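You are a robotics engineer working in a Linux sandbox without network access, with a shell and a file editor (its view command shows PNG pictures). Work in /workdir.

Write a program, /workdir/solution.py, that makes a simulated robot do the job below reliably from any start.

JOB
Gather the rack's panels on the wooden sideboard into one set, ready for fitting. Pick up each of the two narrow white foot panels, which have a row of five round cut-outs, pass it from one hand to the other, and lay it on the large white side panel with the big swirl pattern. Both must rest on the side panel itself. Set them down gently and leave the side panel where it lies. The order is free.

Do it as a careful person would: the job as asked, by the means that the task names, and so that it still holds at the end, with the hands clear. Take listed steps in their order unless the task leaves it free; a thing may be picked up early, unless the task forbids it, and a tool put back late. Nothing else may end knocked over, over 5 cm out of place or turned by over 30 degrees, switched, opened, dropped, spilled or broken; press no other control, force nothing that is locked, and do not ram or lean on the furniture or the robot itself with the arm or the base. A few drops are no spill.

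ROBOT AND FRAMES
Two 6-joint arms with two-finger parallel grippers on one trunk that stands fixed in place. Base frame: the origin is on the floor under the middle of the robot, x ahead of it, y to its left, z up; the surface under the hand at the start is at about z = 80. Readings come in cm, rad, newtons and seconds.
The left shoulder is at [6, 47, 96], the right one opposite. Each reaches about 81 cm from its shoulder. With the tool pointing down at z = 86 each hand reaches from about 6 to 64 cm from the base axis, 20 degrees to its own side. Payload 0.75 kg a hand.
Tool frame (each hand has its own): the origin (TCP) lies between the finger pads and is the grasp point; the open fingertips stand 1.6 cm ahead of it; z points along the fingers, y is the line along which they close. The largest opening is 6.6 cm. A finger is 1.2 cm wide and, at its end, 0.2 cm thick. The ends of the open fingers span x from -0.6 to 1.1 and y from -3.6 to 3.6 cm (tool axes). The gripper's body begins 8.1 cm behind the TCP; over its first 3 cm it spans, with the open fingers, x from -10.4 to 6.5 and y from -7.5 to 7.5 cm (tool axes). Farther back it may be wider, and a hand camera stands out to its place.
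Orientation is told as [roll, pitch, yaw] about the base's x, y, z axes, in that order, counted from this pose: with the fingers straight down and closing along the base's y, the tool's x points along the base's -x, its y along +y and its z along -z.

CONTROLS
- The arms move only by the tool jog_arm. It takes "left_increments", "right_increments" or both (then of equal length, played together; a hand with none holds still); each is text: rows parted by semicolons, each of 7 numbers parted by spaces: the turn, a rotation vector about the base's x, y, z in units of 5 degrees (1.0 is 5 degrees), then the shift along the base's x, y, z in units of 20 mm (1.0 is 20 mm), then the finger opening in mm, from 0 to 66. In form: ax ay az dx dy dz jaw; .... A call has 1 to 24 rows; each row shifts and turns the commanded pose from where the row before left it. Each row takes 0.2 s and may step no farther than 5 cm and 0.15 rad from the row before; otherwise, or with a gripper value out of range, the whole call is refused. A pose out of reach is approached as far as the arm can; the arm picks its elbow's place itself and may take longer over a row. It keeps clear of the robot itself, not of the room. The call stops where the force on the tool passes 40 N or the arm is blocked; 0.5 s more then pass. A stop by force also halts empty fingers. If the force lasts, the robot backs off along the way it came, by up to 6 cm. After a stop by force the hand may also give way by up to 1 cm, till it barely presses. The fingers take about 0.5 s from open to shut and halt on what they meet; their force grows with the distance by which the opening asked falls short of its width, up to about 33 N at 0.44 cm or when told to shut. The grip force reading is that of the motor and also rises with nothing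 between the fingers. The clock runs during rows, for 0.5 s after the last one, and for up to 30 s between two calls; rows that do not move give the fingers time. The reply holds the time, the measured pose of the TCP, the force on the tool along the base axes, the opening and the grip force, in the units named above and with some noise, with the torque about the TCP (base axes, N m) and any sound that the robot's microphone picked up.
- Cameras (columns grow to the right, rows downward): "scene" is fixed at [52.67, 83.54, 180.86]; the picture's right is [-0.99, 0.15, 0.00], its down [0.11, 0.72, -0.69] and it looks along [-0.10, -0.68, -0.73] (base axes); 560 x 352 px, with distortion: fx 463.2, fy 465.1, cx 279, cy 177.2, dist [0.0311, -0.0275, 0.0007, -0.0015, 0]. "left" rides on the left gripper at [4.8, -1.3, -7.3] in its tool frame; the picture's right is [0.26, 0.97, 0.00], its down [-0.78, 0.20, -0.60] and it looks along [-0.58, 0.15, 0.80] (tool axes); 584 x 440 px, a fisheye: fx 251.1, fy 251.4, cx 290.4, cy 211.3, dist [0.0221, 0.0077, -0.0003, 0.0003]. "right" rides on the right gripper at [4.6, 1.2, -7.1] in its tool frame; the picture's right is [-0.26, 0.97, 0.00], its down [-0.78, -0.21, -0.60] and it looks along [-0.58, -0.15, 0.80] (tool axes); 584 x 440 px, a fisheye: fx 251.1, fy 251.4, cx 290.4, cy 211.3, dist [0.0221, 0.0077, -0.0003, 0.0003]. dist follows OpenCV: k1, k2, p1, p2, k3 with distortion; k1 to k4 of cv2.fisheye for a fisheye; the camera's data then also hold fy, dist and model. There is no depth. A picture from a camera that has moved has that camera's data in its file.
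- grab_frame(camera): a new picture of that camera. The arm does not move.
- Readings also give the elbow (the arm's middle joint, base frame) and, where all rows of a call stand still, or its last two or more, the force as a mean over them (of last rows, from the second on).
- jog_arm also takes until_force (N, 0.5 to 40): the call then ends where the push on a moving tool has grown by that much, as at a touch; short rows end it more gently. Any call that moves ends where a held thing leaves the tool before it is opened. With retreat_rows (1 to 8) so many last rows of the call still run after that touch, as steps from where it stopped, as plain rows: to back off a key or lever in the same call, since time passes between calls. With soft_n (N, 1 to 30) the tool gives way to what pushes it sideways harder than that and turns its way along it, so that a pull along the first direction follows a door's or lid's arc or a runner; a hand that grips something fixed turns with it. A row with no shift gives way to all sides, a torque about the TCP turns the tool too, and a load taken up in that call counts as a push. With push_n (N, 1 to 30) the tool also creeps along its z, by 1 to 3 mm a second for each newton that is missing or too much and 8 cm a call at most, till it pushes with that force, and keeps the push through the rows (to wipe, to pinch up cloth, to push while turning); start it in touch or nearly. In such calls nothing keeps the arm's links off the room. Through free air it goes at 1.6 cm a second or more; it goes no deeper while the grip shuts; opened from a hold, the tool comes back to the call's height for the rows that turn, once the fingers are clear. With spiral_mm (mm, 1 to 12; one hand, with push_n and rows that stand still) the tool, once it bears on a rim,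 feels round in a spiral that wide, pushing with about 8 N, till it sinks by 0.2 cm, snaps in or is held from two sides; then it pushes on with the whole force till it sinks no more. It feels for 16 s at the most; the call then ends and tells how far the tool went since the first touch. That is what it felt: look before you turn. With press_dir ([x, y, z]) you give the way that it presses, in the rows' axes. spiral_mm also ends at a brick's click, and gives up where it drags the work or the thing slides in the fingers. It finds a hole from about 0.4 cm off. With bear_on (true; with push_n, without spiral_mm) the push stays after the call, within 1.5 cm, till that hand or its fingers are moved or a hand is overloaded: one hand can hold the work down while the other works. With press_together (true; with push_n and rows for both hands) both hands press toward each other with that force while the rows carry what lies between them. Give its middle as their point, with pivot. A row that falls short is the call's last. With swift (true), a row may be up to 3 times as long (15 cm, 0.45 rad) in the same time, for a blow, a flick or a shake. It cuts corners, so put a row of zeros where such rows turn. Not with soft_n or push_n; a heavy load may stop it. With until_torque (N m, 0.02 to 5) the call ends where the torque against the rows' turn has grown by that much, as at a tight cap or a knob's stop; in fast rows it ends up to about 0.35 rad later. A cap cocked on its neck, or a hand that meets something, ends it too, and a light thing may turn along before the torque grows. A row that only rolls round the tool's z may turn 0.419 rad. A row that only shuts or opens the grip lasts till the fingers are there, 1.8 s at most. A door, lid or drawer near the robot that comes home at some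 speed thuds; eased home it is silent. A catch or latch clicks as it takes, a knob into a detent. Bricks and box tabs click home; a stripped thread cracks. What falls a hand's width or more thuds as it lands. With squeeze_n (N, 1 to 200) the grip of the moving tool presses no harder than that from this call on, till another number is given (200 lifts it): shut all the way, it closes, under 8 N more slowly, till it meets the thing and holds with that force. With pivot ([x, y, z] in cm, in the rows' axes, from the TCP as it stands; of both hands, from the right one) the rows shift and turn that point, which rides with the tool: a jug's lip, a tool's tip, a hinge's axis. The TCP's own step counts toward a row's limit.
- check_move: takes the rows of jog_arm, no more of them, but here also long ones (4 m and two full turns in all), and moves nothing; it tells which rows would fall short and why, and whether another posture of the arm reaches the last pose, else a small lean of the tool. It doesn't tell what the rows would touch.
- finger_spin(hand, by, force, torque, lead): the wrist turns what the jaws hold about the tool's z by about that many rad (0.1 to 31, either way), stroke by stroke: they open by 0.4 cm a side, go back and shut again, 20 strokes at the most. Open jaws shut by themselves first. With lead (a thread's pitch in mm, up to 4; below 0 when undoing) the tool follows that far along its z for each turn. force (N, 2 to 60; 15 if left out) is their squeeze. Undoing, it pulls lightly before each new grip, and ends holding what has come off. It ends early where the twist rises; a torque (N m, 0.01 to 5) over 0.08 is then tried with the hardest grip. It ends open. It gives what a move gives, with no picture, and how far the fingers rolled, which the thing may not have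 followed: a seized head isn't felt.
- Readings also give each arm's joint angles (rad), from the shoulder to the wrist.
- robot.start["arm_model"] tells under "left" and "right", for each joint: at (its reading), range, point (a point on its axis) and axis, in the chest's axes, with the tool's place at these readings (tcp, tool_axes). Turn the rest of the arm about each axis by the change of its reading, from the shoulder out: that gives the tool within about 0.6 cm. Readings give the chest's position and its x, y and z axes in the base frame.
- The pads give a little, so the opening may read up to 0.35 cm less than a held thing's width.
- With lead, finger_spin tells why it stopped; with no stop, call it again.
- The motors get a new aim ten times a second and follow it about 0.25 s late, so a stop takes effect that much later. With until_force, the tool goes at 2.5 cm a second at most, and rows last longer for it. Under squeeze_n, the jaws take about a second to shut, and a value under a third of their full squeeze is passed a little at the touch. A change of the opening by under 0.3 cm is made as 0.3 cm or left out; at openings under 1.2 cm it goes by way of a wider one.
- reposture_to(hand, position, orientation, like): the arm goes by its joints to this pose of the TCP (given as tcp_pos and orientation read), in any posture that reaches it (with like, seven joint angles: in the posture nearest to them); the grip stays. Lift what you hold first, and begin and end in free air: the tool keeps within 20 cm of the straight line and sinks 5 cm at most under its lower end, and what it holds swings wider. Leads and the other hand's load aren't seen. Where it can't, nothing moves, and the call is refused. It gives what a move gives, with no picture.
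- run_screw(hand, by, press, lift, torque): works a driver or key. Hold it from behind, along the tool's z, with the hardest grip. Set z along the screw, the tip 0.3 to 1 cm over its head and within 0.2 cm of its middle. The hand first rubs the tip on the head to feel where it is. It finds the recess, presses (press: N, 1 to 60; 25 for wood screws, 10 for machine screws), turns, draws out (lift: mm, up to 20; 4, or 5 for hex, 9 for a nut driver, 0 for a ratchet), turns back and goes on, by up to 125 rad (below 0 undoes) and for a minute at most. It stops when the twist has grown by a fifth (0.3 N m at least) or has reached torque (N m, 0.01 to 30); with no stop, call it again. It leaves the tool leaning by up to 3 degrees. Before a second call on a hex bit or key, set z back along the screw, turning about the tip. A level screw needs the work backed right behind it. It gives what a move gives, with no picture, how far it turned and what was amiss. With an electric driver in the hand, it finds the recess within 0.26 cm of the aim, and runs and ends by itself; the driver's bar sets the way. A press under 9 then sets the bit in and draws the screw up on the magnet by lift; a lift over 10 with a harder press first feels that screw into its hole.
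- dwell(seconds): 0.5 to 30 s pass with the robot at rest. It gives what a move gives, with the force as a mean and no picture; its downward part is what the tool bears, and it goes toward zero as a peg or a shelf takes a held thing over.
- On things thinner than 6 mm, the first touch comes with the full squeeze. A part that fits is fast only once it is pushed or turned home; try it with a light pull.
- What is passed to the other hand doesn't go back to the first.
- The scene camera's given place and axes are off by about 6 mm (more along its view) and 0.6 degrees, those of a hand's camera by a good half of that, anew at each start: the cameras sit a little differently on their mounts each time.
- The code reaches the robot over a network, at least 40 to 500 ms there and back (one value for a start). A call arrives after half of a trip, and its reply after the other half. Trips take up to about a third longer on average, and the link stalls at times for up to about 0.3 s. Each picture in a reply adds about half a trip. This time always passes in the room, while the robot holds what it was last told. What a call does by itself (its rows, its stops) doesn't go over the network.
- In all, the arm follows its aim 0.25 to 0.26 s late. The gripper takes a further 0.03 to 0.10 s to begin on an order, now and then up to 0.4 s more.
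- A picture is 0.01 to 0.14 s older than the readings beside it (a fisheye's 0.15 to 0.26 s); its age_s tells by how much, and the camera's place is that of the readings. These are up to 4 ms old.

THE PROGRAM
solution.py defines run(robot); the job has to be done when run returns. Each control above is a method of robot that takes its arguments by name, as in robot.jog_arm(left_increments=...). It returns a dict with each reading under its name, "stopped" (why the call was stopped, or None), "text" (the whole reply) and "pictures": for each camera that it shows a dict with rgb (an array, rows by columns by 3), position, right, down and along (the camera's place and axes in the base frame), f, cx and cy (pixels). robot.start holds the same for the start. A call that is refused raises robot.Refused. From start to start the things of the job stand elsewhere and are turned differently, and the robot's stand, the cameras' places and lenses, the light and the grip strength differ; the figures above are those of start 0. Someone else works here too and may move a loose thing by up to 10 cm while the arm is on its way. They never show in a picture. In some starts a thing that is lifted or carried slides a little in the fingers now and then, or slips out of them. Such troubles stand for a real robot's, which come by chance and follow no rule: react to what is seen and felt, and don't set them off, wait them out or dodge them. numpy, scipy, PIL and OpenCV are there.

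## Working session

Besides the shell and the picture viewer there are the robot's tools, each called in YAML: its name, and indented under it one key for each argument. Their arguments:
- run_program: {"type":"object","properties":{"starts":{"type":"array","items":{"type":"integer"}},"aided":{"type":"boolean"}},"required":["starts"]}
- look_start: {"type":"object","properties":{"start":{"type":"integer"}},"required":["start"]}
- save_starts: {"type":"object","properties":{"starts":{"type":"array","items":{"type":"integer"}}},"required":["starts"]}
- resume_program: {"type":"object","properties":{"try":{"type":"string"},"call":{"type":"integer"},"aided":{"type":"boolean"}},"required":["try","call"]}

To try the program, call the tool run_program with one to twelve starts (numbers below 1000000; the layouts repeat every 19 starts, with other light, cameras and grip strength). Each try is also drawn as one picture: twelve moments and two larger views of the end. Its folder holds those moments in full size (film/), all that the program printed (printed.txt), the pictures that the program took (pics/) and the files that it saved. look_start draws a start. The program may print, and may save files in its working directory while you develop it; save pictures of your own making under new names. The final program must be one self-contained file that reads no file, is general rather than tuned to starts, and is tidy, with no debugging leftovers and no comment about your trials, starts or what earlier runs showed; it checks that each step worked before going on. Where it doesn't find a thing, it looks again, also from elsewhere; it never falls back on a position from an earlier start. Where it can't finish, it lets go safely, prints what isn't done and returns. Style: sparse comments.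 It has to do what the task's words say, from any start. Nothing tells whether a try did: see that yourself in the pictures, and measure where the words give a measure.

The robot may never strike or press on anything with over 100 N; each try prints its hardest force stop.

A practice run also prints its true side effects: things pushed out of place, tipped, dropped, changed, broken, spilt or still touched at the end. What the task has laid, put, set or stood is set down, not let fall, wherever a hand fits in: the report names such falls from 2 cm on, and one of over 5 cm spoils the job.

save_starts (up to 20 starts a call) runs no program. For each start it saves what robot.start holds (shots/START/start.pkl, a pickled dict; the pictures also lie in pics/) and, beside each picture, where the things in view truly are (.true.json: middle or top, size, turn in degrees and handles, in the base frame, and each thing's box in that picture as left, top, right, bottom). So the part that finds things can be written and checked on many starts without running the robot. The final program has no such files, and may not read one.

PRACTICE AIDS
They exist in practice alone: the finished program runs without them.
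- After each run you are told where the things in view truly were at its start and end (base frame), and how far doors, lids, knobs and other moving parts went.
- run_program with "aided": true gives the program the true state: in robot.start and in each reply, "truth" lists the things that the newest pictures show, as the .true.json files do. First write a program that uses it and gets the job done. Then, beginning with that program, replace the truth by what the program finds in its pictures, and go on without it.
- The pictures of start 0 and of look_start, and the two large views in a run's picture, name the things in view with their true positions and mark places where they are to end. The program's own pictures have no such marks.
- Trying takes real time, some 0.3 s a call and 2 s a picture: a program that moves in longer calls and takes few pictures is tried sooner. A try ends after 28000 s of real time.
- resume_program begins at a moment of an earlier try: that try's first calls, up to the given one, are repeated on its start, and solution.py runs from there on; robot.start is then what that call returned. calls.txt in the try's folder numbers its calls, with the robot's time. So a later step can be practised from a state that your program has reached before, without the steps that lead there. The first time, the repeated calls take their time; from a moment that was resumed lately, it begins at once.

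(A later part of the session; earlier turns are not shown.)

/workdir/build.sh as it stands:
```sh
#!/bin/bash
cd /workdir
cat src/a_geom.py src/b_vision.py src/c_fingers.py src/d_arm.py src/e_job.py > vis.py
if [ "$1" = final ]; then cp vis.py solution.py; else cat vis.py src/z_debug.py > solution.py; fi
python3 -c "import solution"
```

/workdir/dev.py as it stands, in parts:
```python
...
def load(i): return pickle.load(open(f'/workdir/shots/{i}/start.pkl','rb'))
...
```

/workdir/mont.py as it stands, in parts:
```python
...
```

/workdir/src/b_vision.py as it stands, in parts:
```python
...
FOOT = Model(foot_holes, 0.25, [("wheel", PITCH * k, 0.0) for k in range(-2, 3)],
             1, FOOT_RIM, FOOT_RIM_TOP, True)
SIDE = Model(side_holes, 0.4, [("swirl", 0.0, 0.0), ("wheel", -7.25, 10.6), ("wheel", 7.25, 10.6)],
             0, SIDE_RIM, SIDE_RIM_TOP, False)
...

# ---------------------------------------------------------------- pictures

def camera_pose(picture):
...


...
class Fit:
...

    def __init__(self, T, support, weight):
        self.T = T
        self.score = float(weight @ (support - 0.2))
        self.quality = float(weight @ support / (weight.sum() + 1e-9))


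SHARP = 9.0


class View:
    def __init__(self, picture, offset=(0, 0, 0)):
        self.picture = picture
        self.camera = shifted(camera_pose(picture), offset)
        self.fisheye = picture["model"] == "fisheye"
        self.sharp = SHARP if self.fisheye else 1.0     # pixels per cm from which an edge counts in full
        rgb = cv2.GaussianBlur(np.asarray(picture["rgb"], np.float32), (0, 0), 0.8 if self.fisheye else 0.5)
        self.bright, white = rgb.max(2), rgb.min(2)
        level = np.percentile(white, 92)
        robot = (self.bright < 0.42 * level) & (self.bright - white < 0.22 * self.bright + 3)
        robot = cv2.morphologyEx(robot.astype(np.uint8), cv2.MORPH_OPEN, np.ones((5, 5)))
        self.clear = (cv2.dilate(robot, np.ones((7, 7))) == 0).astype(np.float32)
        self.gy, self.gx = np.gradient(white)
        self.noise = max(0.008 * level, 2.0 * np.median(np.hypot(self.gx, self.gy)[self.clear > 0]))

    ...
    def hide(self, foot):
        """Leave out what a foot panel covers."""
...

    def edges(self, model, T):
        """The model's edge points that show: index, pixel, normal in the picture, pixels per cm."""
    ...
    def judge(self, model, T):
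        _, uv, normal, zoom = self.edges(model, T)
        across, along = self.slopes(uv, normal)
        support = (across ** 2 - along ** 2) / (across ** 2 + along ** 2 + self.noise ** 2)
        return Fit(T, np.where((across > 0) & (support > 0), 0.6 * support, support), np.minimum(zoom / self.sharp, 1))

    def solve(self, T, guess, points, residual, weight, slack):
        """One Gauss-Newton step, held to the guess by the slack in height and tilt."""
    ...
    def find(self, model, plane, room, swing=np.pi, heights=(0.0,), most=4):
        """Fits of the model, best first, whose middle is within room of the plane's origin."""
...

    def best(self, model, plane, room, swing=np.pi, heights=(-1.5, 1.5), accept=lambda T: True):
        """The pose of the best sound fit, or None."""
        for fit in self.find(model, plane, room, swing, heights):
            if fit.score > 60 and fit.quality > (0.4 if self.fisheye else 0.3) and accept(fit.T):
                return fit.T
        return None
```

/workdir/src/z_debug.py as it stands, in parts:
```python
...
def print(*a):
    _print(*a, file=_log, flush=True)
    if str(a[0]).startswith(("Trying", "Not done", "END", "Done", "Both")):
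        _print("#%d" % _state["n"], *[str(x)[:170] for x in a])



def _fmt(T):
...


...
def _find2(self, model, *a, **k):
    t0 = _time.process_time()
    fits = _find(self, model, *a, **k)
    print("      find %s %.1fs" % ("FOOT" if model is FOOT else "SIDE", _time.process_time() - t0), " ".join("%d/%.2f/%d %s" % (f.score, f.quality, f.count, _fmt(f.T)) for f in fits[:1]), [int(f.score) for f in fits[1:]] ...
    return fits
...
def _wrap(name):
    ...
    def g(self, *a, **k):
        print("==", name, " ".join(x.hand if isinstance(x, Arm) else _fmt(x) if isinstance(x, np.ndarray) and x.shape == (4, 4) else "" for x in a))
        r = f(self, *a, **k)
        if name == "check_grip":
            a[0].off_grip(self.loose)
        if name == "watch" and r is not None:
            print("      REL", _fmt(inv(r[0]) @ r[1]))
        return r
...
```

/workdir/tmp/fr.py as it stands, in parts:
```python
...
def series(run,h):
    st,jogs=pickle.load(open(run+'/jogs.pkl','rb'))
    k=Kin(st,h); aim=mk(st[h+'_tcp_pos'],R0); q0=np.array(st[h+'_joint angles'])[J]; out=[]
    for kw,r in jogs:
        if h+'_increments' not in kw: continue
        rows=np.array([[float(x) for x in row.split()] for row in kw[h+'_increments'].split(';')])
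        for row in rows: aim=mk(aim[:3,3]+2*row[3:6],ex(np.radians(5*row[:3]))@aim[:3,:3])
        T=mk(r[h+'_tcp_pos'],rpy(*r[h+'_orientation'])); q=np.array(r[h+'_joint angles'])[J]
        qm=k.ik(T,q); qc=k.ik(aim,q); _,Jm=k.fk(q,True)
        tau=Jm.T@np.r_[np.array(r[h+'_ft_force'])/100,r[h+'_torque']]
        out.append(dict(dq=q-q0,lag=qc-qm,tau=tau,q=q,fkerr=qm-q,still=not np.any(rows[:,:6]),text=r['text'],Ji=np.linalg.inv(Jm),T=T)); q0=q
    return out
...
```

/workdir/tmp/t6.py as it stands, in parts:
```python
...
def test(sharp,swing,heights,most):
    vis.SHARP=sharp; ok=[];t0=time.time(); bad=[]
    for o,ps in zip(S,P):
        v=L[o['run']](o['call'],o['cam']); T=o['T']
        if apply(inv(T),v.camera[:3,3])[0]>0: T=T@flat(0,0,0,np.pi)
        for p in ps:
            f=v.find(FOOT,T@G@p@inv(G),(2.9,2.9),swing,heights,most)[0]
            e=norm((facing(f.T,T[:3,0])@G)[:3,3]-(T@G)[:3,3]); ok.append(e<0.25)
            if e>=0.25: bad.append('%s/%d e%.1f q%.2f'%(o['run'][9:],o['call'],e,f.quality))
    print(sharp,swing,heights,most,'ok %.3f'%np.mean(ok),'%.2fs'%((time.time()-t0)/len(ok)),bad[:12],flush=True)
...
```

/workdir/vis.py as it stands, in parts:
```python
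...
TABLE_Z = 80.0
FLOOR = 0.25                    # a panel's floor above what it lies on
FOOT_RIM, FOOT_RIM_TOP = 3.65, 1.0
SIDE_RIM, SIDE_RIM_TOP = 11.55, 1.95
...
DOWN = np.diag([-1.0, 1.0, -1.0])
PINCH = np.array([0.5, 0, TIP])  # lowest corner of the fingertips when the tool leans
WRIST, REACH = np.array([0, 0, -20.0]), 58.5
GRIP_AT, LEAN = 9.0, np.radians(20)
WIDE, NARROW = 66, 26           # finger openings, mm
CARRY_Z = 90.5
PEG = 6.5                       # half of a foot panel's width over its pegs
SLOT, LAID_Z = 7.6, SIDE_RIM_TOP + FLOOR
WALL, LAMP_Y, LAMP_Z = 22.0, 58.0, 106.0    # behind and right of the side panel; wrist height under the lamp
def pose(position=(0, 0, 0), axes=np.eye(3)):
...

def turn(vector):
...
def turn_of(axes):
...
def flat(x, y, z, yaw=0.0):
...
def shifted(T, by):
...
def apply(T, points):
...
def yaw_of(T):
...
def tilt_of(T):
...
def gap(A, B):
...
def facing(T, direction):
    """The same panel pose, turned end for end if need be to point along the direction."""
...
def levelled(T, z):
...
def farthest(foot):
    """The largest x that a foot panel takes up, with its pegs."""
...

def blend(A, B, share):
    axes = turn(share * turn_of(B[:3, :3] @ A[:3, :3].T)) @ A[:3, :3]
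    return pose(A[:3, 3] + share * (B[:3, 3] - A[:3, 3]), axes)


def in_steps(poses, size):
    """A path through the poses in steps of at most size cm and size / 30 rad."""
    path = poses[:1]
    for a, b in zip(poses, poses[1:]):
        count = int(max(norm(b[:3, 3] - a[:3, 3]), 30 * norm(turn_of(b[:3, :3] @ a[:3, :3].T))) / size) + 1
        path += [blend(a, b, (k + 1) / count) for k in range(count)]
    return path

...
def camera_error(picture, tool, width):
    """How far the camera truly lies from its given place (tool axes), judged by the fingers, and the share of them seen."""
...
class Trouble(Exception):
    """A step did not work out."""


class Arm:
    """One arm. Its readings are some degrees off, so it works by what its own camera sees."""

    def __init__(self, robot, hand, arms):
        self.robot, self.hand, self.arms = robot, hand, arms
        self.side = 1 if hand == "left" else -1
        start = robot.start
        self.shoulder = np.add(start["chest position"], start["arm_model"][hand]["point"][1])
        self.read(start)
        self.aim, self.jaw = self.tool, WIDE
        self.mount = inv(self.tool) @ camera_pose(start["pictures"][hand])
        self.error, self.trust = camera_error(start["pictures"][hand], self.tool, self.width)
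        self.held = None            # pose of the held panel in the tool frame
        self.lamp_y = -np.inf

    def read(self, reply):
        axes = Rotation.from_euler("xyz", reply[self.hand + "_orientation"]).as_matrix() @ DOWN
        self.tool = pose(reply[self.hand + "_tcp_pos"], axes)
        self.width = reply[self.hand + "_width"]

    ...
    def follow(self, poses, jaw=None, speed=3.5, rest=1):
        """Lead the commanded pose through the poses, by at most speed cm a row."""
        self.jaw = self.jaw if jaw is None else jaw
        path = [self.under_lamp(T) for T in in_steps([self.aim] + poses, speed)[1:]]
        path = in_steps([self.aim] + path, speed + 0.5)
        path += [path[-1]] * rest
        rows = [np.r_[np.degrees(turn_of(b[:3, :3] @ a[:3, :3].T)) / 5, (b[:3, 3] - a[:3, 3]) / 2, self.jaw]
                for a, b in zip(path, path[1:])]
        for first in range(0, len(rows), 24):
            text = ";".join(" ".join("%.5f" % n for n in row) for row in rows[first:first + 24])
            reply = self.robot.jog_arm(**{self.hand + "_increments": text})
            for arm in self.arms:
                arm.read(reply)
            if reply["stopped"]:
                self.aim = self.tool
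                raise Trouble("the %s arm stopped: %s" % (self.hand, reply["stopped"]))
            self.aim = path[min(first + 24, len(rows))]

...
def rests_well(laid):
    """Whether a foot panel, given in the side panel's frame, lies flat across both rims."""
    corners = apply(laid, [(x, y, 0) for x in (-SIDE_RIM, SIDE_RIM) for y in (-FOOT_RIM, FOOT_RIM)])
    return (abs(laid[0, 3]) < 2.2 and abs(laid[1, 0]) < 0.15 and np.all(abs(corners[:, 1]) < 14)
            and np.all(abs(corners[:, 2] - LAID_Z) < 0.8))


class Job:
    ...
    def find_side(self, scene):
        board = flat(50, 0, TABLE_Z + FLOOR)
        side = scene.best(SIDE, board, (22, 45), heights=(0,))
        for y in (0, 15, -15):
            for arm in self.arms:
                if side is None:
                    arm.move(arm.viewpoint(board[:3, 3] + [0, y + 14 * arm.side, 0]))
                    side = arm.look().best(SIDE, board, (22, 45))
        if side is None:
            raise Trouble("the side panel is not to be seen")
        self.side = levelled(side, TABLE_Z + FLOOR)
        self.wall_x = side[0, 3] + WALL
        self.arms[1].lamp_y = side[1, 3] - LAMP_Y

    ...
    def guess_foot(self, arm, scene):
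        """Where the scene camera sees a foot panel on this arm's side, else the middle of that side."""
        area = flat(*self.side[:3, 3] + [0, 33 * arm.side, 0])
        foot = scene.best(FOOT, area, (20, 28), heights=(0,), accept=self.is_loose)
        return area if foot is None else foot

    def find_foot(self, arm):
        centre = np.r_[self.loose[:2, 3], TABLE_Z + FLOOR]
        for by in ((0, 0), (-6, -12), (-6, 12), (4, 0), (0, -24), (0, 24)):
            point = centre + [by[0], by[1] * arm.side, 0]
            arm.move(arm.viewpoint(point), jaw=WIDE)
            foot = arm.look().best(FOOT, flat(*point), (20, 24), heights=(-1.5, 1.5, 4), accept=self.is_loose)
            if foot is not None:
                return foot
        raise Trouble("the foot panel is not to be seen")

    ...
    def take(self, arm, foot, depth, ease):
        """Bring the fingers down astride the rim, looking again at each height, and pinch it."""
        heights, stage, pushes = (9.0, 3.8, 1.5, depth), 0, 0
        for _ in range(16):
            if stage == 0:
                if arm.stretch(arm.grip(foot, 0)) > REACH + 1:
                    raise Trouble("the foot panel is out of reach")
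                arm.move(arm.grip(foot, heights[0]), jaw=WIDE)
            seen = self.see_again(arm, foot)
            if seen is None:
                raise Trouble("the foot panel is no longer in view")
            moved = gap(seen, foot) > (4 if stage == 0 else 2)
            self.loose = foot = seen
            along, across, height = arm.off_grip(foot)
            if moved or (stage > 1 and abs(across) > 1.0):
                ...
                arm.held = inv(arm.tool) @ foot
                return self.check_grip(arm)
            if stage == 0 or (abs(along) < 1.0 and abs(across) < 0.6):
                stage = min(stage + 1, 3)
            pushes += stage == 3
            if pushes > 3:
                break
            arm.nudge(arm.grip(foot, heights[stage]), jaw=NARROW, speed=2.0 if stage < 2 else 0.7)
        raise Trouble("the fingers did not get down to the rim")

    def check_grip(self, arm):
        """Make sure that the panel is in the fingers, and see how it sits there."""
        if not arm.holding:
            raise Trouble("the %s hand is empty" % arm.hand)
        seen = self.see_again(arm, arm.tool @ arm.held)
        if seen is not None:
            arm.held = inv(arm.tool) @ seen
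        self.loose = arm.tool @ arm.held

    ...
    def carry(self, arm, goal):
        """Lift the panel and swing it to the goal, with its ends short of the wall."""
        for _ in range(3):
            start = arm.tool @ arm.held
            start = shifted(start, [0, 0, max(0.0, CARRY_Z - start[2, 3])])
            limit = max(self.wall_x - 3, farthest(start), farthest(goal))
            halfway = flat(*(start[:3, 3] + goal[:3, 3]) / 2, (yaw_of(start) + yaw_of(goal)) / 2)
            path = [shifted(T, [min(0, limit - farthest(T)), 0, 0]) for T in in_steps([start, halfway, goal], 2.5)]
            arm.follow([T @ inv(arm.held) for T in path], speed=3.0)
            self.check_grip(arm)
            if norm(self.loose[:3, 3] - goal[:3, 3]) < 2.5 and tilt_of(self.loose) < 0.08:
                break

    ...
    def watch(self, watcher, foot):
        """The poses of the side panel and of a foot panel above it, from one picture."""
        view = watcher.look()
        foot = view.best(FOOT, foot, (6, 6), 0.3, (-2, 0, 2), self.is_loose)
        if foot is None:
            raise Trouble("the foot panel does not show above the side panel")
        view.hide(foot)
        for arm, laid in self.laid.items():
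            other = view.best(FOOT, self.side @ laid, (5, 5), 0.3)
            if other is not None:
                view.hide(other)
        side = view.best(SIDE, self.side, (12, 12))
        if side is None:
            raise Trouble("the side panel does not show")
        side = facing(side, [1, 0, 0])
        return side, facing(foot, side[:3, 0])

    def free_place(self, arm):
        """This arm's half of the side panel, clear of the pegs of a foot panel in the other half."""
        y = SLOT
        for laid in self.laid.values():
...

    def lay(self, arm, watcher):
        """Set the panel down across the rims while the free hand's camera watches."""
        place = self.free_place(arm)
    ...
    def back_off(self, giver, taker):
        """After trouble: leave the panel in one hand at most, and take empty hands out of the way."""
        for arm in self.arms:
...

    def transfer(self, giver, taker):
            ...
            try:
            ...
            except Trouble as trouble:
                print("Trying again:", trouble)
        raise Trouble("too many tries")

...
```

View /workdir/tmp/a.png

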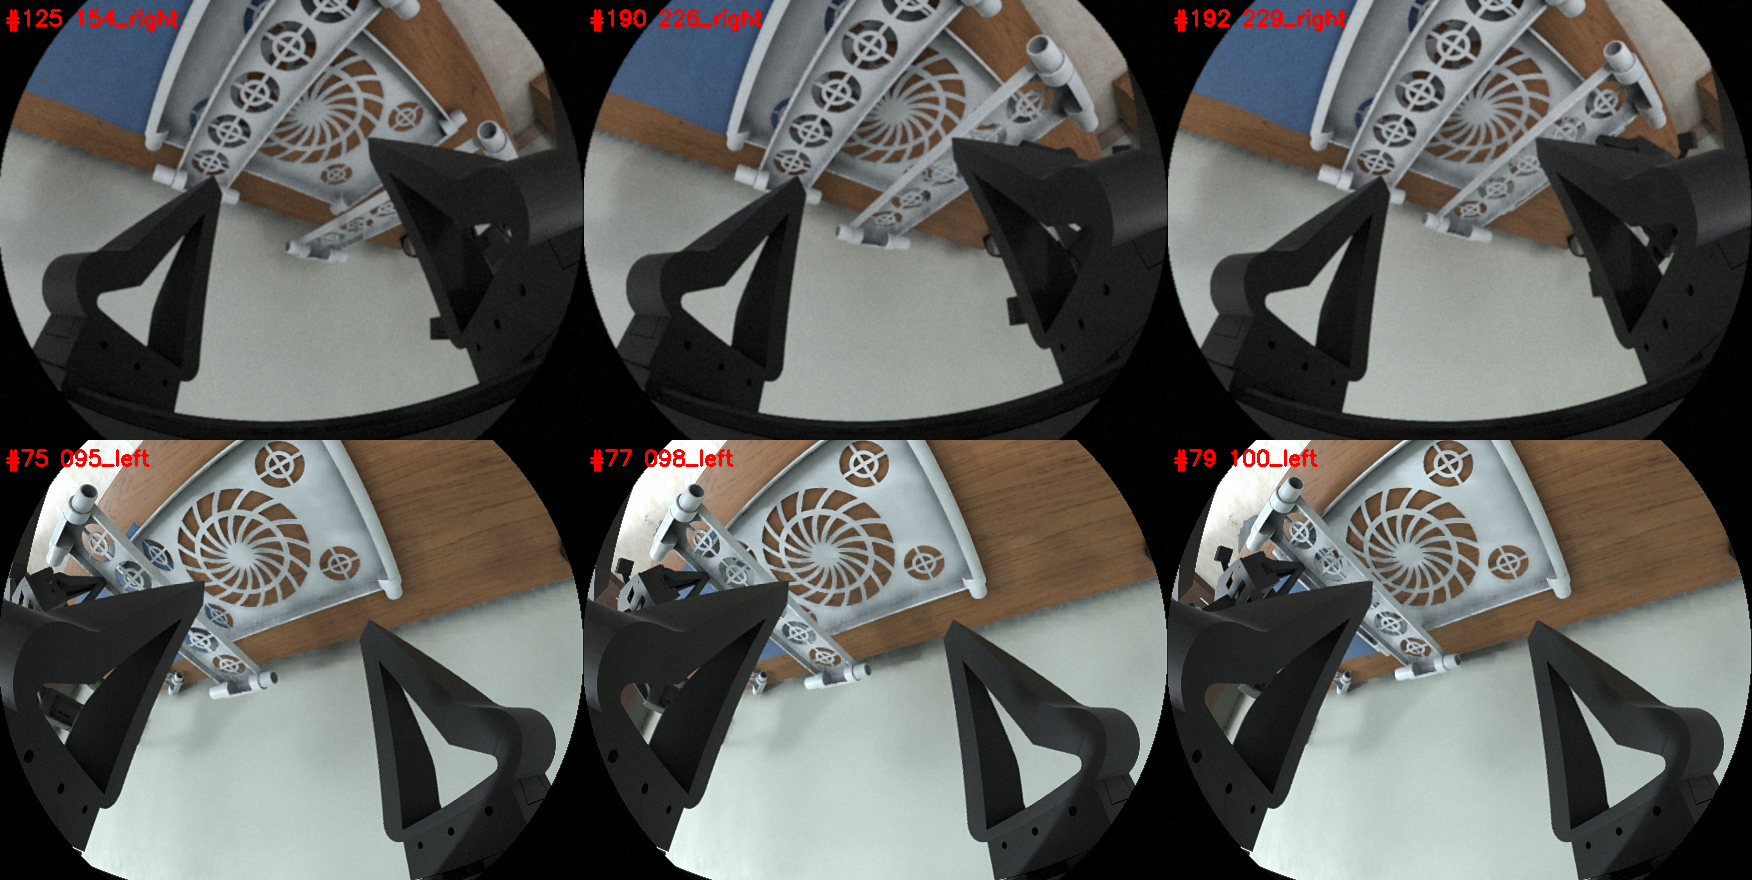

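```bash
cd /workdir && python3 mont.py 007_start0 34 80 82 84 86 88; grep -n "REL\|^== \|TRUTH" runs/007_start0/printed.txt | sed -n '/lay left/,$p' | cut -c1-160 | head -40
```

```text
203:== lay left right
204:== carry left [48.95 11.61 90.50 | r0.0 p0.0 y-0.5]
206:== check_grip left
207:      TRUTH [('foot', [47.7, -3.0, 83.7], -91.0, 0), ('side', [48.0, 5.0, 81.5], -180.0, 0), ('foot', [48.3, 12.2, 90.2], -89.0, 2)]
212:== watch right [48.59 12.12 89.34 | r1.2 p0.7 y-0.3]
213:      TRUTH [('foot', [47.7, -3.0, 83.7], -91.0, 0), ('side', [48.0, 5.0, 81.5], -180.0, 0), ('foot', [48.3, 12.2, 90.4], -89.0, 2)]
218:      REL [-0.01 7.47 9.34 | r2.6 p1.0 y1.2]
220:== watch right [48.61 12.68 85.18 | r-2.3 p-0.4 y1.1]
221:      TRUTH [('foot', [47.7, -3.0, 83.7], -91.0, 0), ('side', [48.0, 5.0, 81.5], -180.0, 0), ('foot', [48.5, 12.0, 88.6], -90.0, 2)]
226:      REL [0.24 7.24 7.46 | r-1.0 p-0.9 y0.2]
228:== watch right [48.61 12.56 82.73 | r-2.4 p-0.3 y1.2]
229:      TRUTH [('foot', [47.7, -3.0, 83.7], -91.0, 0), ('side', [48.0, 5.0, 81.5], -180.0, 0), ('foot', [48.4, 12.4, 84.9], -90.0, 1)]
234:      REL [0.22 7.74 3.61 | r-0.3 p-0.7 y0.1]
236:== watch right [48.60 12.39 81.04 | r-2.5 p-0.1 y1.1]
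237:      TRUTH [('foot', [47.7, -3.0, 83.7], -91.0, 0), ('side', [48.0, 5.0, 81.5], -180.0, 0), ('foot', [48.3, 12.4, 83.6], -90.0, 1)]
242:      REL [0.23 7.85 2.20 | r-0.6 p-1.1 y0.1]
243:== let_go left 
247:== watch right [48.81 12.64 81.37 | r-2.6 p-1.1 y1.3]
248:      TRUTH [('foot', [47.7, -3.0, 83.7], -91.0, 0), ('side', [48.0, 5.0, 81.5], -180.0, 0), ('foot', [48.0, 12.6, 83.6], -90.0, 0)]
253:      REL [-0.08 8.03 2.16 | r-0.7 p-1.2 y-0.5]
254:== park left
256:== park right
```

View /workdir/tmp/a.png

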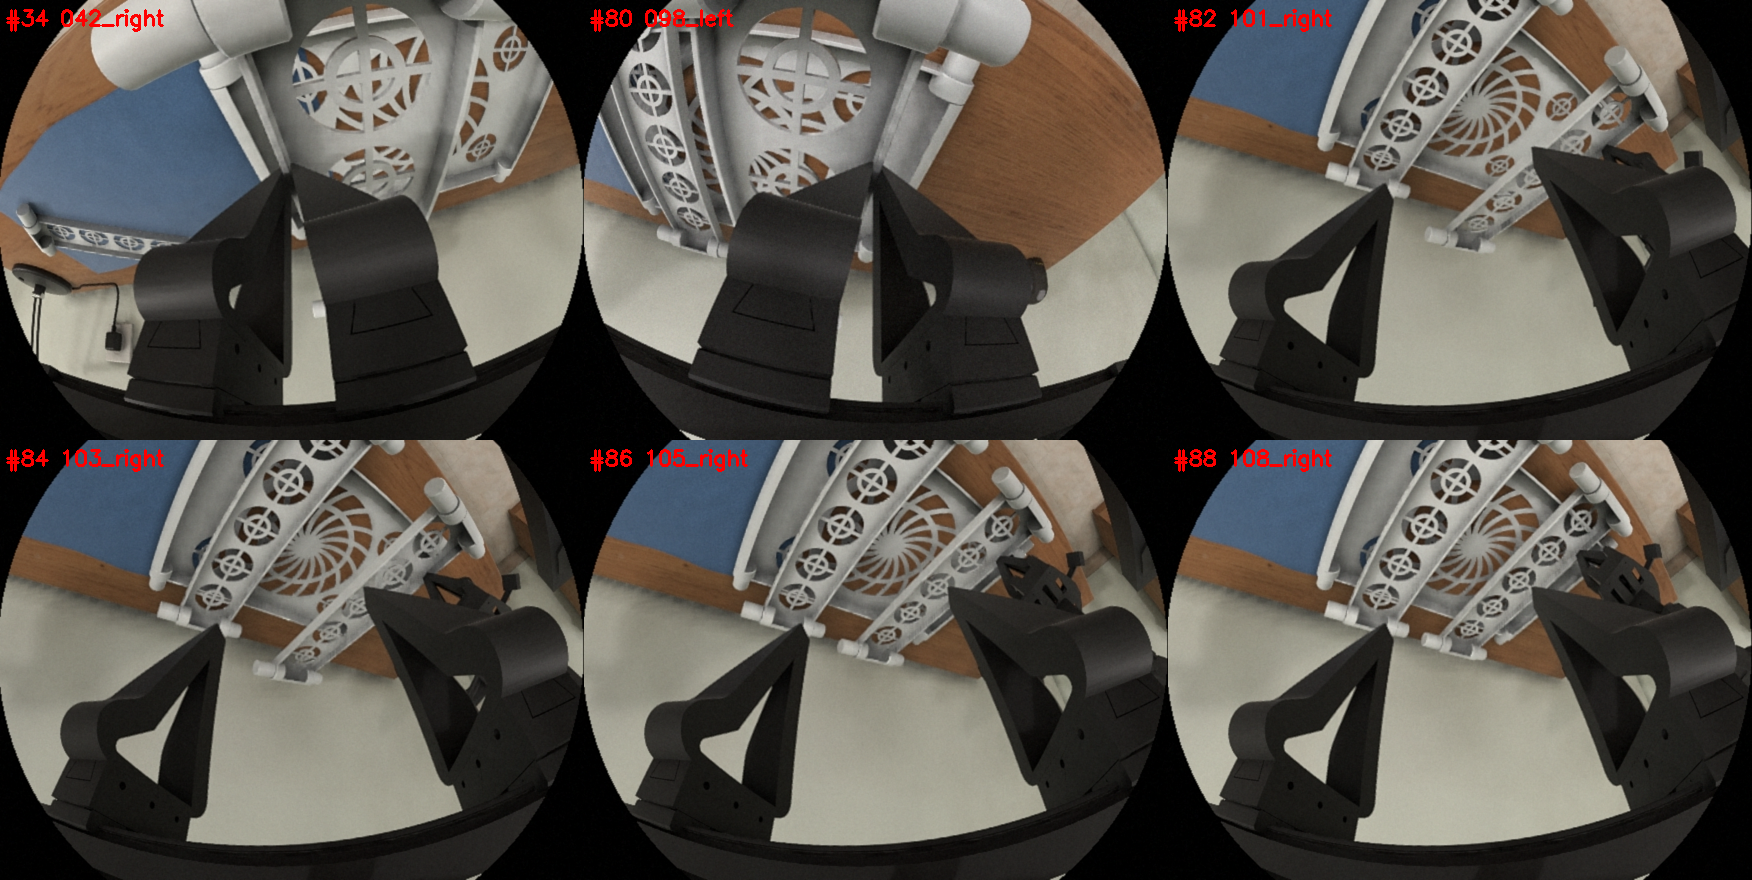

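```bash
cd /workdir && cp -r src tmp/src_v1 && python3 - <<'EOF'
s=open('src/a_geom.py').read()
s=s.replace('''WRIST, REACH = np.array([0, 0, -20.0]), 58.5
''','''WRIST, REACH = np.array([0, 0, -20.0]), 59.5     # in the tool frame; from the shoulder
JOINTS = [0, 1, 3, 4, 5, 6]
PLAY = np.array([3.3, 16, 8, 3.2, 5.5, 3.2]) / 1000     # rad by which friction holds each joint back
''')
s=s.replace("CARRY_Z = 90.5\n","CARRY_Z, HOVER_Z = 90.5, 88.5\n")
a=s.index("def blend("); b=s.index("def in_steps")
s=s[:a]+'''def twist(A, B):
    return np.r_[B[:3, 3] - A[:3, 3], turn_of(B[:3, :3] @ A[:3, :3].T)]


def twisted(T, by):
    return pose(T[:3, 3] + by[:3], turn(by[3:]) @ T[:3, :3])


def in_steps(poses, size):
    """A path through the poses in steps of at most size cm and size / 30 rad."""
    path = poses[:1]
    for a, b in zip(poses, poses[1:]):
        whole = twist(a, b)
        count = int(max(norm(whole[:3]), 30 * norm(whole[3:])) / size) + 1
        path += [twisted(a, whole * (k + 1) / count) for k in range(count)]
    return path

'''
open('src/a_geom.py','w').write(s)

s=open('src/b_vision.py').read()
s=s.replace('''    def __init__(self, T, support, weight):
        self.T = T
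        self.score = float(weight @ (support - 0.2))
        self.quality = float(weight @ support / (weight.sum() + 1e-9))
''','''    def __init__(self, T, support):
        self.T = T
        self.score = float(np.sum(support - 0.2))
        self.quality = float(np.mean(support)) if len(support) else 0.0
''')
s=s.replace("SHARP = 9.0\n\n\n","")
s=s.replace("SHARP if self.fisheye else 1.0     #","16 if self.fisheye else 1      #")
s=s.replace("_, uv, normal, zoom = self.edges(model, T)\n        across","_, uv, normal, _ = self.edges(model, T)\n        across")
s=s.replace("0.6 * support, support), np.minimum(zoom / self.sharp, 1))","0.6 * support, support))")
a=s.index("    def best(self")
s=s[:a]+'''    def best(self, model, plane, room, swing=np.pi, heights=(-1.5, 1.5), accept=lambda T: True):
        """The best sound fit, or None."""
        for fit in self.find(model, plane, room, swing, heights):
            if fit.score > 50 and fit.quality > (0.4 if self.fisheye else 0.3) and accept(fit.T):
                return fit
        return None

    def track(self, model, expected, close=False, accept=lambda T: True):
        """The pose of a panel that should be as expected but may have been moved, or None.

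        From close by one cut-out looks like the next, so there the nearest fit stands.
        """
        swing, heights = (0.02, (-1.4, -0.7, 0, 0.7, 1.4)) if close else (0.15, (-2, 0, 2))
        fit = self.best(model, expected, (2.9, 2.9), swing, heights, accept)
        if fit is None or not close:
            other = self.best(model, expected, (14, 14), np.pi, (-1.5, 0, 1.5), accept)
            if fit is None or (other is not None and other.score > 1.1 * fit.score):
                fit = other
        return None if fit is None else facing(fit.T, expected[:3, 0])
'''
open('src/b_vision.py','w').write(s)
EOF
cat > src/d_arm.py <<'EOF'
class Trouble(Exception):
    """A step did not work out."""


class Arm:
    """One arm. Its readings are some degrees off, so it works by what its own camera sees."""

    def __init__(self, robot, hand, arms):
        self.robot, self.hand, self.arms = robot, hand, arms
        self.side = 1 if hand == "left" else -1
        start = robot.start
        model = {key: np.array(start["arm_model"][hand][key])[JOINTS] for key in ("at", "axis", "point")}
        self.zero, self.axes, self.points = model["at"], model["axis"], model["point"] + start["chest position"]
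        self.shoulder = self.points[1]
        self.read(start)
        self.aim, self.jaw = self.tool, WIDE
        self.sag = np.zeros(6)      # from the tool to its command, apart from friction
        self.way = np.zeros(6)      # -1 to 1: where each joint's command stands in its play
        self.mount = inv(self.tool) @ camera_pose(start["pictures"][hand])
        self.error, self.trust = camera_error(start["pictures"][hand], self.tool, self.width)
        self.held = None            # pose of the held panel in the tool frame
        self.lamp_y = -np.inf

    def read(self, reply):
        axes = Rotation.from_euler("xyz", reply[self.hand + "_orientation"]).as_matrix() @ DOWN
        self.tool = pose(reply[self.hand + "_tcp_pos"], axes)
        self.joints = np.array(reply[self.hand + "_joint angles"])[JOINTS]
        self.width = reply[self.hand + "_width"]

    @property
    def holding(self):
        return self.held is not None and 0.08 < self.width < 0.6

    def look(self):
        picture = self.robot.grab_frame(camera=self.hand)["pictures"][self.hand]
        self.tool = camera_pose(picture) @ inv(self.mount)
        if self.trust < 0.85 and self.width > 6:
            self.error, self.trust = max((self.error, self.trust), camera_error(picture, self.tool, self.width),
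                                         key=lambda found: found[1])
        return View(picture, self.tool[:3, :3] @ self.error)

    def jacobian(self):
        T, columns = np.eye(4), []
        for axis, point, angle in zip(self.axes, self.points, self.joints - self.zero):
            about = T[:3, :3] @ axis
            columns.append(np.r_[np.cross(about, self.tool[:3, 3] - apply(T, point)), about])
            T = T @ pose(point, turn(angle * axis)) @ pose(-point)
        return np.array(columns).T

    def stretch(self, tool):
        return norm(apply(tool, WRIST) - self.shoulder)

    def allowed(self, tool):
        """The pose, kept under the lamp and drawn in to where the arm reaches."""
        wrist = apply(tool, WRIST)
        drop = min(0, LAMP_Z + max(0, wrist[1] - self.lamp_y) - wrist[2])
        out = wrist + [0, 0, drop] - self.shoulder
        share = min(1, np.sqrt(max(0, REACH ** 2 - out[2] ** 2)) / norm(out[:2]))
        return shifted(tool, [*(share - 1) * out[:2], drop])

    def play(self, path):
        rows = [np.r_[np.degrees(step[3:]) / 5, step[:3] / 2, self.jaw] for step in map(twist, path, path[1:])]
        text = ";".join(" ".join("%.5f" % n for n in row) for row in rows)
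        try:
            reply = self.robot.jog_arm(**{self.hand + "_increments": text})
        except self.robot.Refused as refusal:
            raise Trouble("the %s arm refused to move: %s" % (self.hand, refusal)) from None
        for arm in self.arms:
            arm.read(reply)
        self.aim = path[-1]
        if reply["stopped"] or "out of reach" in reply["text"]:
            self.aim, self.way = twisted(self.tool, self.sag), np.zeros(6)
            raise Trouble("the %s arm stopped: %s" % (self.hand, reply["stopped"] or "out of reach"))

    def follow(self, poses, jaw=None, speed=3.5, rest=1, touching=False):
        """Lead the tool through the poses, by at most speed cm a row."""
        self.jaw = self.jaw if jaw is None else jaw
        path = in_steps([self.aim] + [twisted(T, self.sag) for T in poses], speed)
        path = in_steps([self.aim] + [self.allowed(T) for T in path[1:]], speed + 0.5)
        path += [path[-1]] * rest
        for first in range(0, len(path) - 1, 24):
            self.play(path[first:first + 25])
        jacobian = self.jacobian()
        for step in map(twist, path, path[1:]):
            self.way = np.clip(self.way + np.linalg.solve(jacobian, step) / PLAY, -1, 1)
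        if not touching:
            self.sag = twist(self.tool, self.aim) - jacobian @ (PLAY * self.way)

    def nudge(self, target, **how):
        """A short, exact move: each joint is led past its goal by its play."""
        jacobian = self.jacobian()
        way = np.clip(self.way + np.linalg.solve(jacobian, twist(self.tool, target)) / 0.0015, -1, 1)
        self.follow([twisted(target, jacobian @ (PLAY * way))], **how)

    def set_jaw(self, jaw):
        """Open or shut the fingers, once the hand has stopped pressing on what it touches."""
        self.follow([self.tool], touching=True)
        self.way = np.zeros(6)
        self.follow([], jaw=jaw, rest=4, touching=True)

    def draw_back(self):
        self.follow([self.tool @ pose((0, 0, -by)) for by in (0.8, 1.6, 2.4, 3.4, 4.8, 9)])

    def let_go(self):
        self.set_jaw(NARROW)
        self.held = None
        self.draw_back()

    def put_down(self):
        """Lower the held panel where it is until it meets something, and let go."""
        for _ in range(12):
            height = self.tool[2, 3]
            self.nudge(shifted(self.tool, [0, 0, -1.2]), speed=0.5, touching=True)
            if height - self.tool[2, 3] < 0.4:
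                break
        self.let_go()

    def face(self, point, distance=27.0):
        """Go where the camera sees the point, as steeply as the arm's reach allows."""
        heading = turn([0, 0, np.arctan2(*(point - self.shoulder)[1::-1])])
        for lean in np.radians(np.arange(18, 55, 3)):
            axes = heading @ turn([0, -lean, 0])
            camera = point + distance * axes @ turn([0, -0.18, 0])[:, 2]
            tool = pose(camera - axes @ DOWN @ self.mount[:3, 3], axes @ DOWN)
            if self.stretch(tool) < REACH - 3:
                break
        self.follow([tool], jaw=WIDE)

    def grip(self, panel, height):
        """The tool pose on the way to the panel's rim, with the fingertips this high above its floor."""
        place = (-GRIP_AT - height * np.tan(LEAN), self.side * FOOT_RIM, height)
        return panel @ pose(place, turn([0, -LEAN, 0]) @ DOWN) @ pose(-PINCH)

    def off_grip(self, panel):
        """Where the fingertips are from that way: along and across the rim, and above the floor."""
        x, y, height = apply(inv(panel) @ self.tool, PINCH)
        return np.array([x + GRIP_AT + height * np.tan(LEAN), y - self.side * FOOT_RIM, height])

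EOF
cat > src/e_job.py <<'EOF'

# ---------------------------------------------------------------- the job

def rests_well(laid):
    """Whether a foot panel, given in the side panel's frame, lies flat across both rims."""
    corners = apply(laid, [(x, y, 0) for x in (-SIDE_RIM, SIDE_RIM) for y in (-FOOT_RIM, FOOT_RIM)])
    return (abs(laid[0, 3]) < 2.2 and abs(laid[1, 0]) < 0.15 and np.all(abs(corners[:, 1]) < 14)
            and np.all(abs(corners[:, 2] - LAID_Z) < 0.8))


def pegs(laid):
    """Where a foot panel's four pegs end, along the side panel."""
    return apply(laid, [(x, y, 0) for x in (-16, 16) for y in (-PEG, PEG)])[:, 1]


class Job:
    def __init__(self, robot):
        self.robot = robot
        self.arms = []
        self.arms += [Arm(robot, hand, self.arms) for hand in ("left", "right")]
        self.side = flat(50, 0, TABLE_Z + FLOOR)
        self.wall_x = None
        self.passed = set()         # hands that have been passed their foot panel
        self.laid = {}              # by the hand that laid it: a foot panel in the side panel's frame
        self.loose = None           # last known pose of the foot panel in work

    # ------------------------------------------------------------ finding

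    def find_side(self, scene):
        fit = scene.best(SIDE, self.side, (22, 45), heights=(0,))
        for y in (14, 0, 28):
            for arm in self.arms:
                if fit is None:
                    arm.face(self.side[:3, 3] + [0, y * arm.side, 0])
                    fit = arm.look().best(SIDE, self.side, (22, 45))
                    self.park(arm)
        if fit is None:
            raise Trouble("the side panel is not to be seen")
        self.side = facing(levelled(fit.T, TABLE_Z + FLOOR), [1, 0, 0])
        self.wall_x = self.side[0, 3] + WALL
        self.arms[1].lamp_y = self.side[1, 3] - LAMP_Y

    def is_loose(self, foot):
        others = [self.side @ laid for laid in self.laid.values()]
        return not any(abs(apply(inv(T), foot[:3, 3])[1]) < 5 and abs(foot[:3, 0] @ T[:3, 1]) < 0.15 for T in others)

    def guess_foot(self, arm, scene):
        """Where the scene camera sees a foot panel on this arm's side, else the middle of that side."""
        area = flat(*self.side[:3, 3] + [0, 33 * arm.side, 0])
        fit = scene.best(FOOT, area, (20, 28), heights=(0,), accept=self.is_loose)
        return area if fit is None else fit.T

    def find_foot(self, arm):
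        centre = np.r_[self.loose[:2, 3], TABLE_Z + FLOOR]
        for x, y in ((0, 0), (-6, -12), (-6, 12), (4, 0), (0, -24), (0, 24)):
            point = centre + [x, y * arm.side, 0]
            arm.face(point)
            fit = arm.look().best(FOOT, flat(*point), (20, 24), heights=(-1.5, 1.5, 4), accept=self.is_loose)
            if fit is not None:
                return fit.T
        raise Trouble("the foot panel is not to be seen")

    def watch(self, arm, side, foot):
        """The poses of the side panel and of a foot panel above it, from one picture."""
        view = arm.look()
        foot = view.track(FOOT, foot, accept=self.is_loose)
        if foot is None:
            raise Trouble("the foot panel does not show above the side panel")
        view.hide(foot)
        for laid in self.laid.values():
            other = view.track(FOOT, side @ laid)
            view.hide(side @ laid if other is None else other)
        side = view.track(SIDE, side)
        if side is None:
            raise Trouble("the side panel does not show")
        if gap(side, self.side) > 5:
            self.side = levelled(side, TABLE_Z + FLOOR)
            raise Trouble("the side panel has been moved")
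        return side, facing(foot, side[:3, 0])

    # ------------------------------------------------------------ taking

    def take(self, arm, foot, giver=None):
        """Bring the fingers down astride the rim, looking again at each height, and pinch it."""
        heights, stage = (7.0, 3.8, 1.5, 0.0, -0.4, -0.8), 0
        for _ in range(16):
            if stage == 0:
                if arm.stretch(arm.grip(foot, 0)) > REACH:
                    raise Trouble("the foot panel is out of reach")
                arm.follow([arm.grip(foot, heights[0])], jaw=WIDE)
            seen = arm.look().track(FOOT, foot, stage > 0, self.is_loose)
            if seen is None or (giver and not giver.holding):
                raise Trouble("the foot panel is no longer there")
            moved = gap(seen, foot) > (4 if stage == 0 else 2)
            self.loose = foot = seen
            along, across, height = arm.off_grip(foot)
            if moved or (stage > 1 and abs(across) > 1.0):
                if stage > 0:
                    arm.draw_back()
                stage = 0
                continue
            if stage >= 3 and height < 0.42:
                arm.set_jaw(0)
                arm.held = inv(arm.tool) @ foot
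                return self.check_grip(arm)
            if stage not in (1, 2) or (abs(along) < 1.0 and abs(across) < 0.6):
                stage += 1
            if stage == len(heights):
                break
            arm.nudge(arm.grip(foot, heights[stage]), jaw=NARROW, speed=2.0 if stage < 2 else 0.7, touching=stage > 2)
        raise Trouble("the fingers did not get down to the rim")

    def check_grip(self, arm):
        """Make sure that the panel is in the fingers, and see how it sits there."""
        if not arm.holding:
            raise Trouble("the %s hand is empty" % arm.hand)
        seen = arm.look().track(FOOT, arm.tool @ arm.held, True, self.is_loose)
        if seen is not None and norm(arm.off_grip(seen)) < 4:
            arm.held = inv(arm.tool) @ seen
        self.loose = arm.tool @ arm.held

    def pick(self, arm):
        foot = self.find_foot(arm)
        outward = foot[:3, 3] - arm.shoulder
        self.take(arm, facing(foot, outward + [norm(outward), 0, 0]))

    def carry(self, arm, goal):
        """Lift the panel and swing it to the goal, with its ends short of the wall."""
        above = levelled(goal, CARRY_Z)
        for _ in range(3):
            start = arm.tool @ arm.held
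            start = shifted(start, [0, 0, max(0.0, CARRY_Z - start[2, 3])])
            limit = max(self.wall_x - 3, farthest(start), farthest(goal))
            halfway = flat(*(start[:3, 3] + above[:3, 3]) / 2, (yaw_of(start) + yaw_of(goal)) / 2)
            path = [shifted(T, [min(0, limit - farthest(T)), 0, 0]) for T in in_steps([start, halfway, above], 2.5)]
            arm.follow([T @ inv(arm.held) for T in path + [goal]], speed=3.0)
            self.check_grip(arm)
            if norm(self.loose[:3, 3] - goal[:3, 3]) < 2.5 and tilt_of(self.loose) < 0.08:
                break

    def park(self, arm):
        arm.face(self.side[:3, 3] + [0, 33 * arm.side, 0])

    def hand_over(self, giver, taker):
        self.carry(giver, flat(min(self.side[0, 3] - 4, 44), 0, CARRY_Z, -giver.side * np.pi / 2))
        self.take(taker, self.loose @ flat(0, 0, 0, np.pi), giver)
        self.passed.add(taker)
        giver.let_go()
        self.park(giver)
        self.check_grip(taker)

    # ------------------------------------------------------------ laying

    def free_place(self, arm):
        """This arm's half of the side panel, clear of the pegs of a foot panel in the other half."""
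        y = max([SLOT] + [np.max(arm.side * pegs(laid)) + PEG + 1.6 for laid in self.laid.values()])
        return flat(0, arm.side * min(y, 9.6), LAID_Z)

    def lay(self, arm, watcher):
        """Set the panel down across the rims while the free hand's camera watches."""
        place = self.free_place(arm)
        self.carry(arm, levelled(self.side @ place, HOVER_Z))
        watcher.face(apply(self.side, place[:3, 3]), 30.0)
        heights, stage = (4.0, 1.5, -0.4, -0.7, -1.0), 0
        side, foot = self.side, self.loose
        for _ in range(12):
            side, foot = self.watch(watcher, side, foot)
            if not arm.holding:
                raise Trouble("the %s hand is empty" % arm.hand)
            off = inv(side @ place) @ foot
            ends = apply(off, [[-SIDE_RIM, 0, 0], [SIDE_RIM, 0, 0]])
            if stage >= 2 and ends[:, 2].max() < 0.3 * stage:
                arm.let_go()
                self.laid[arm] = inv(side) @ foot
                return self.park(watcher)
            lined_up = off[2, 3] < heights[stage] + 1.5 and abs(ends[:, 1]).max() < 0.7 and abs(off[0, 3]) < 0.9
            if stage >= 2 or lined_up:
                stage += 1
            if stage == len(heights):
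                break
            goal = side @ place @ flat(0, 0, heights[stage])
            arm.nudge(arm.tool @ arm.held @ inv(foot) @ goal @ inv(arm.held),
                      speed=0.9 if stage < 2 else 0.35, touching=stage >= 2)
            foot = side @ place @ flat(0, 0, max(0, heights[stage]))
        raise Trouble("the foot panel did not come down on the rims")

    def inspect(self, arm):
        """Look from above whether the panel that this arm laid rests on the side panel alone."""
        arm.face(apply(self.side, self.laid[arm][:3, 3]), 30.0)
        self.loose = self.side @ self.laid.pop(arm)
        side, foot = self.watch(arm, self.side, self.loose)
        laid = inv(side) @ foot
        apart = all(np.min(arm.side * pegs(laid)) > np.max(arm.side * pegs(other)) for other in self.laid.values())
        if not (apart and rests_well(laid)):
            raise Trouble("the foot panel does not rest well on the rims")
        self.laid[arm] = laid
        self.park(arm)

    # ------------------------------------------------------------ the whole

    def back_off(self, giver, taker):
        """After trouble: leave the panel in one hand at most, and take empty hands out of the way."""
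        for arm in (giver, taker):
            if arm.held is not None:
                self.loose = arm.tool @ arm.held
        if taker.holding:
            self.passed.add(taker)
        keeper = taker if taker in self.passed else giver
        for arm in self.arms:
            if not (arm is keeper and arm.holding):
                if arm.jaw < WIDE:
                    arm.let_go()
                self.park(arm)

    def transfer(self, giver, taker):
        """Do what is left of picking, passing, laying and checking one foot panel."""
        for attempt in range(8):
            try:
                if attempt:
                    self.back_off(giver, taker)
                if taker not in self.passed:
                    if not giver.holding:
                        self.pick(giver)
                    self.hand_over(giver, taker)
                if taker not in self.laid:
                    if not taker.holding:
                        self.pick(taker)
                    self.lay(taker, giver)
                return self.inspect(taker)
            except Trouble as trouble:
                print("Trying again:", trouble)
        raise Trouble("too many tries")

    def do(self):
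        scene = View(self.robot.start["pictures"]["scene"])
        self.find_side(scene)
        left, right = self.arms
        self.park(right)
        for giver, taker in ((left, right), (right, left)):
            self.loose = self.guess_foot(giver, scene)
            self.transfer(giver, taker)
        self.transfer(left, right)

    def give_up(self):
        """Set down what is held and take both hands away."""
        for arm in sorted(self.arms, key=lambda arm: arm.holding):
            try:
                if arm.holding:
                    arm.put_down()
                elif arm.jaw < WIDE:
                    arm.let_go()
                self.park(arm)
            except Trouble as trouble:
                print("Could not clear a hand:", trouble)


def run(robot):
    job = Job(robot)
    try:
        job.do()
        print("Both foot panels lie on the side panel.")
    except Trouble as trouble:
        job.give_up()
        print("Not done (%s): %d of the 2 foot panels still to be laid." % (trouble, 2 - len(job.laid)))
EOF
python3 - <<'EOF'
s=open('/workdir/src/z_debug.py').read()
s=s.replace('''"%d/%.2f/%d %s" % (f.score, f.quality, f.count, _fmt(f.T))''','''"%d/%.2f/0 %s" % (f.score, f.quality, _fmt(f.T))''')
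s=s.replace('''        if name == "check_grip":
            a[0].off_grip(self.loose)
''','')
s+='''

_nudge = Arm.nudge
def _nudge2(self, target, **how):
    want = twist(self.tool, target); q = np.linalg.solve(self.jacobian(), want); q0 = self.joints; w0 = self.way
    _nudge(self, target, **how)
    e = twist(target, self.tool)
    print("      nudge", want[:3], "err", e[:3], np.degrees(e[3:]).round(1), "dq", (q * 1000).round().astype(int), "got", ((self.joints - q0) * 1000).round().astype(int), "way", w0.round(1), "sag", self.sag[:3])
Arm.nudge = _nudge2
'''
s=s.replace('("Trying", "Not done", "END", "Done", "Both")','("Trying", "Not done", "END", "Could", "Both")')
open('/workdir/src/z_debug.py','w').write(s)
EOF
cd /workdir && ./build.sh && python3 - <<'EOF'
import sys; sys.path.insert(0,'/workdir')
from vis import *
import dev,mot
class R: pass
r=R(); r.start=dev.load(0); j=Job(r)
for a in j.arms:
    a.joints=a.joints+np.array([.3,.2,-.1,.4,.2,.5]); k=mot.Kin(r.start,a.hand); T,J=k.fk(a.joints,True); a.tool=T
    print(abs(J-a.jacobian()).max(), a.shoulder)
EOF
sed -i 's/vis.SHARP=sharp; ok=\[\];t0/ok=[];t0/' tmp/t6.py; python3 tmp/t6.py "16,0.02,(-1.4,-.7,0,.7,1.4),4"; rm -f log.txt
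```

```text
0.0006046316312833255 [ 6.01 47.01 95.99]
0.0011765989596028703 [  6.01 -46.99  95.99]
16 0.02 (-1.4, -0.7, 0, 0.7, 1.4) 4 ok 1.000 0.22s []
```

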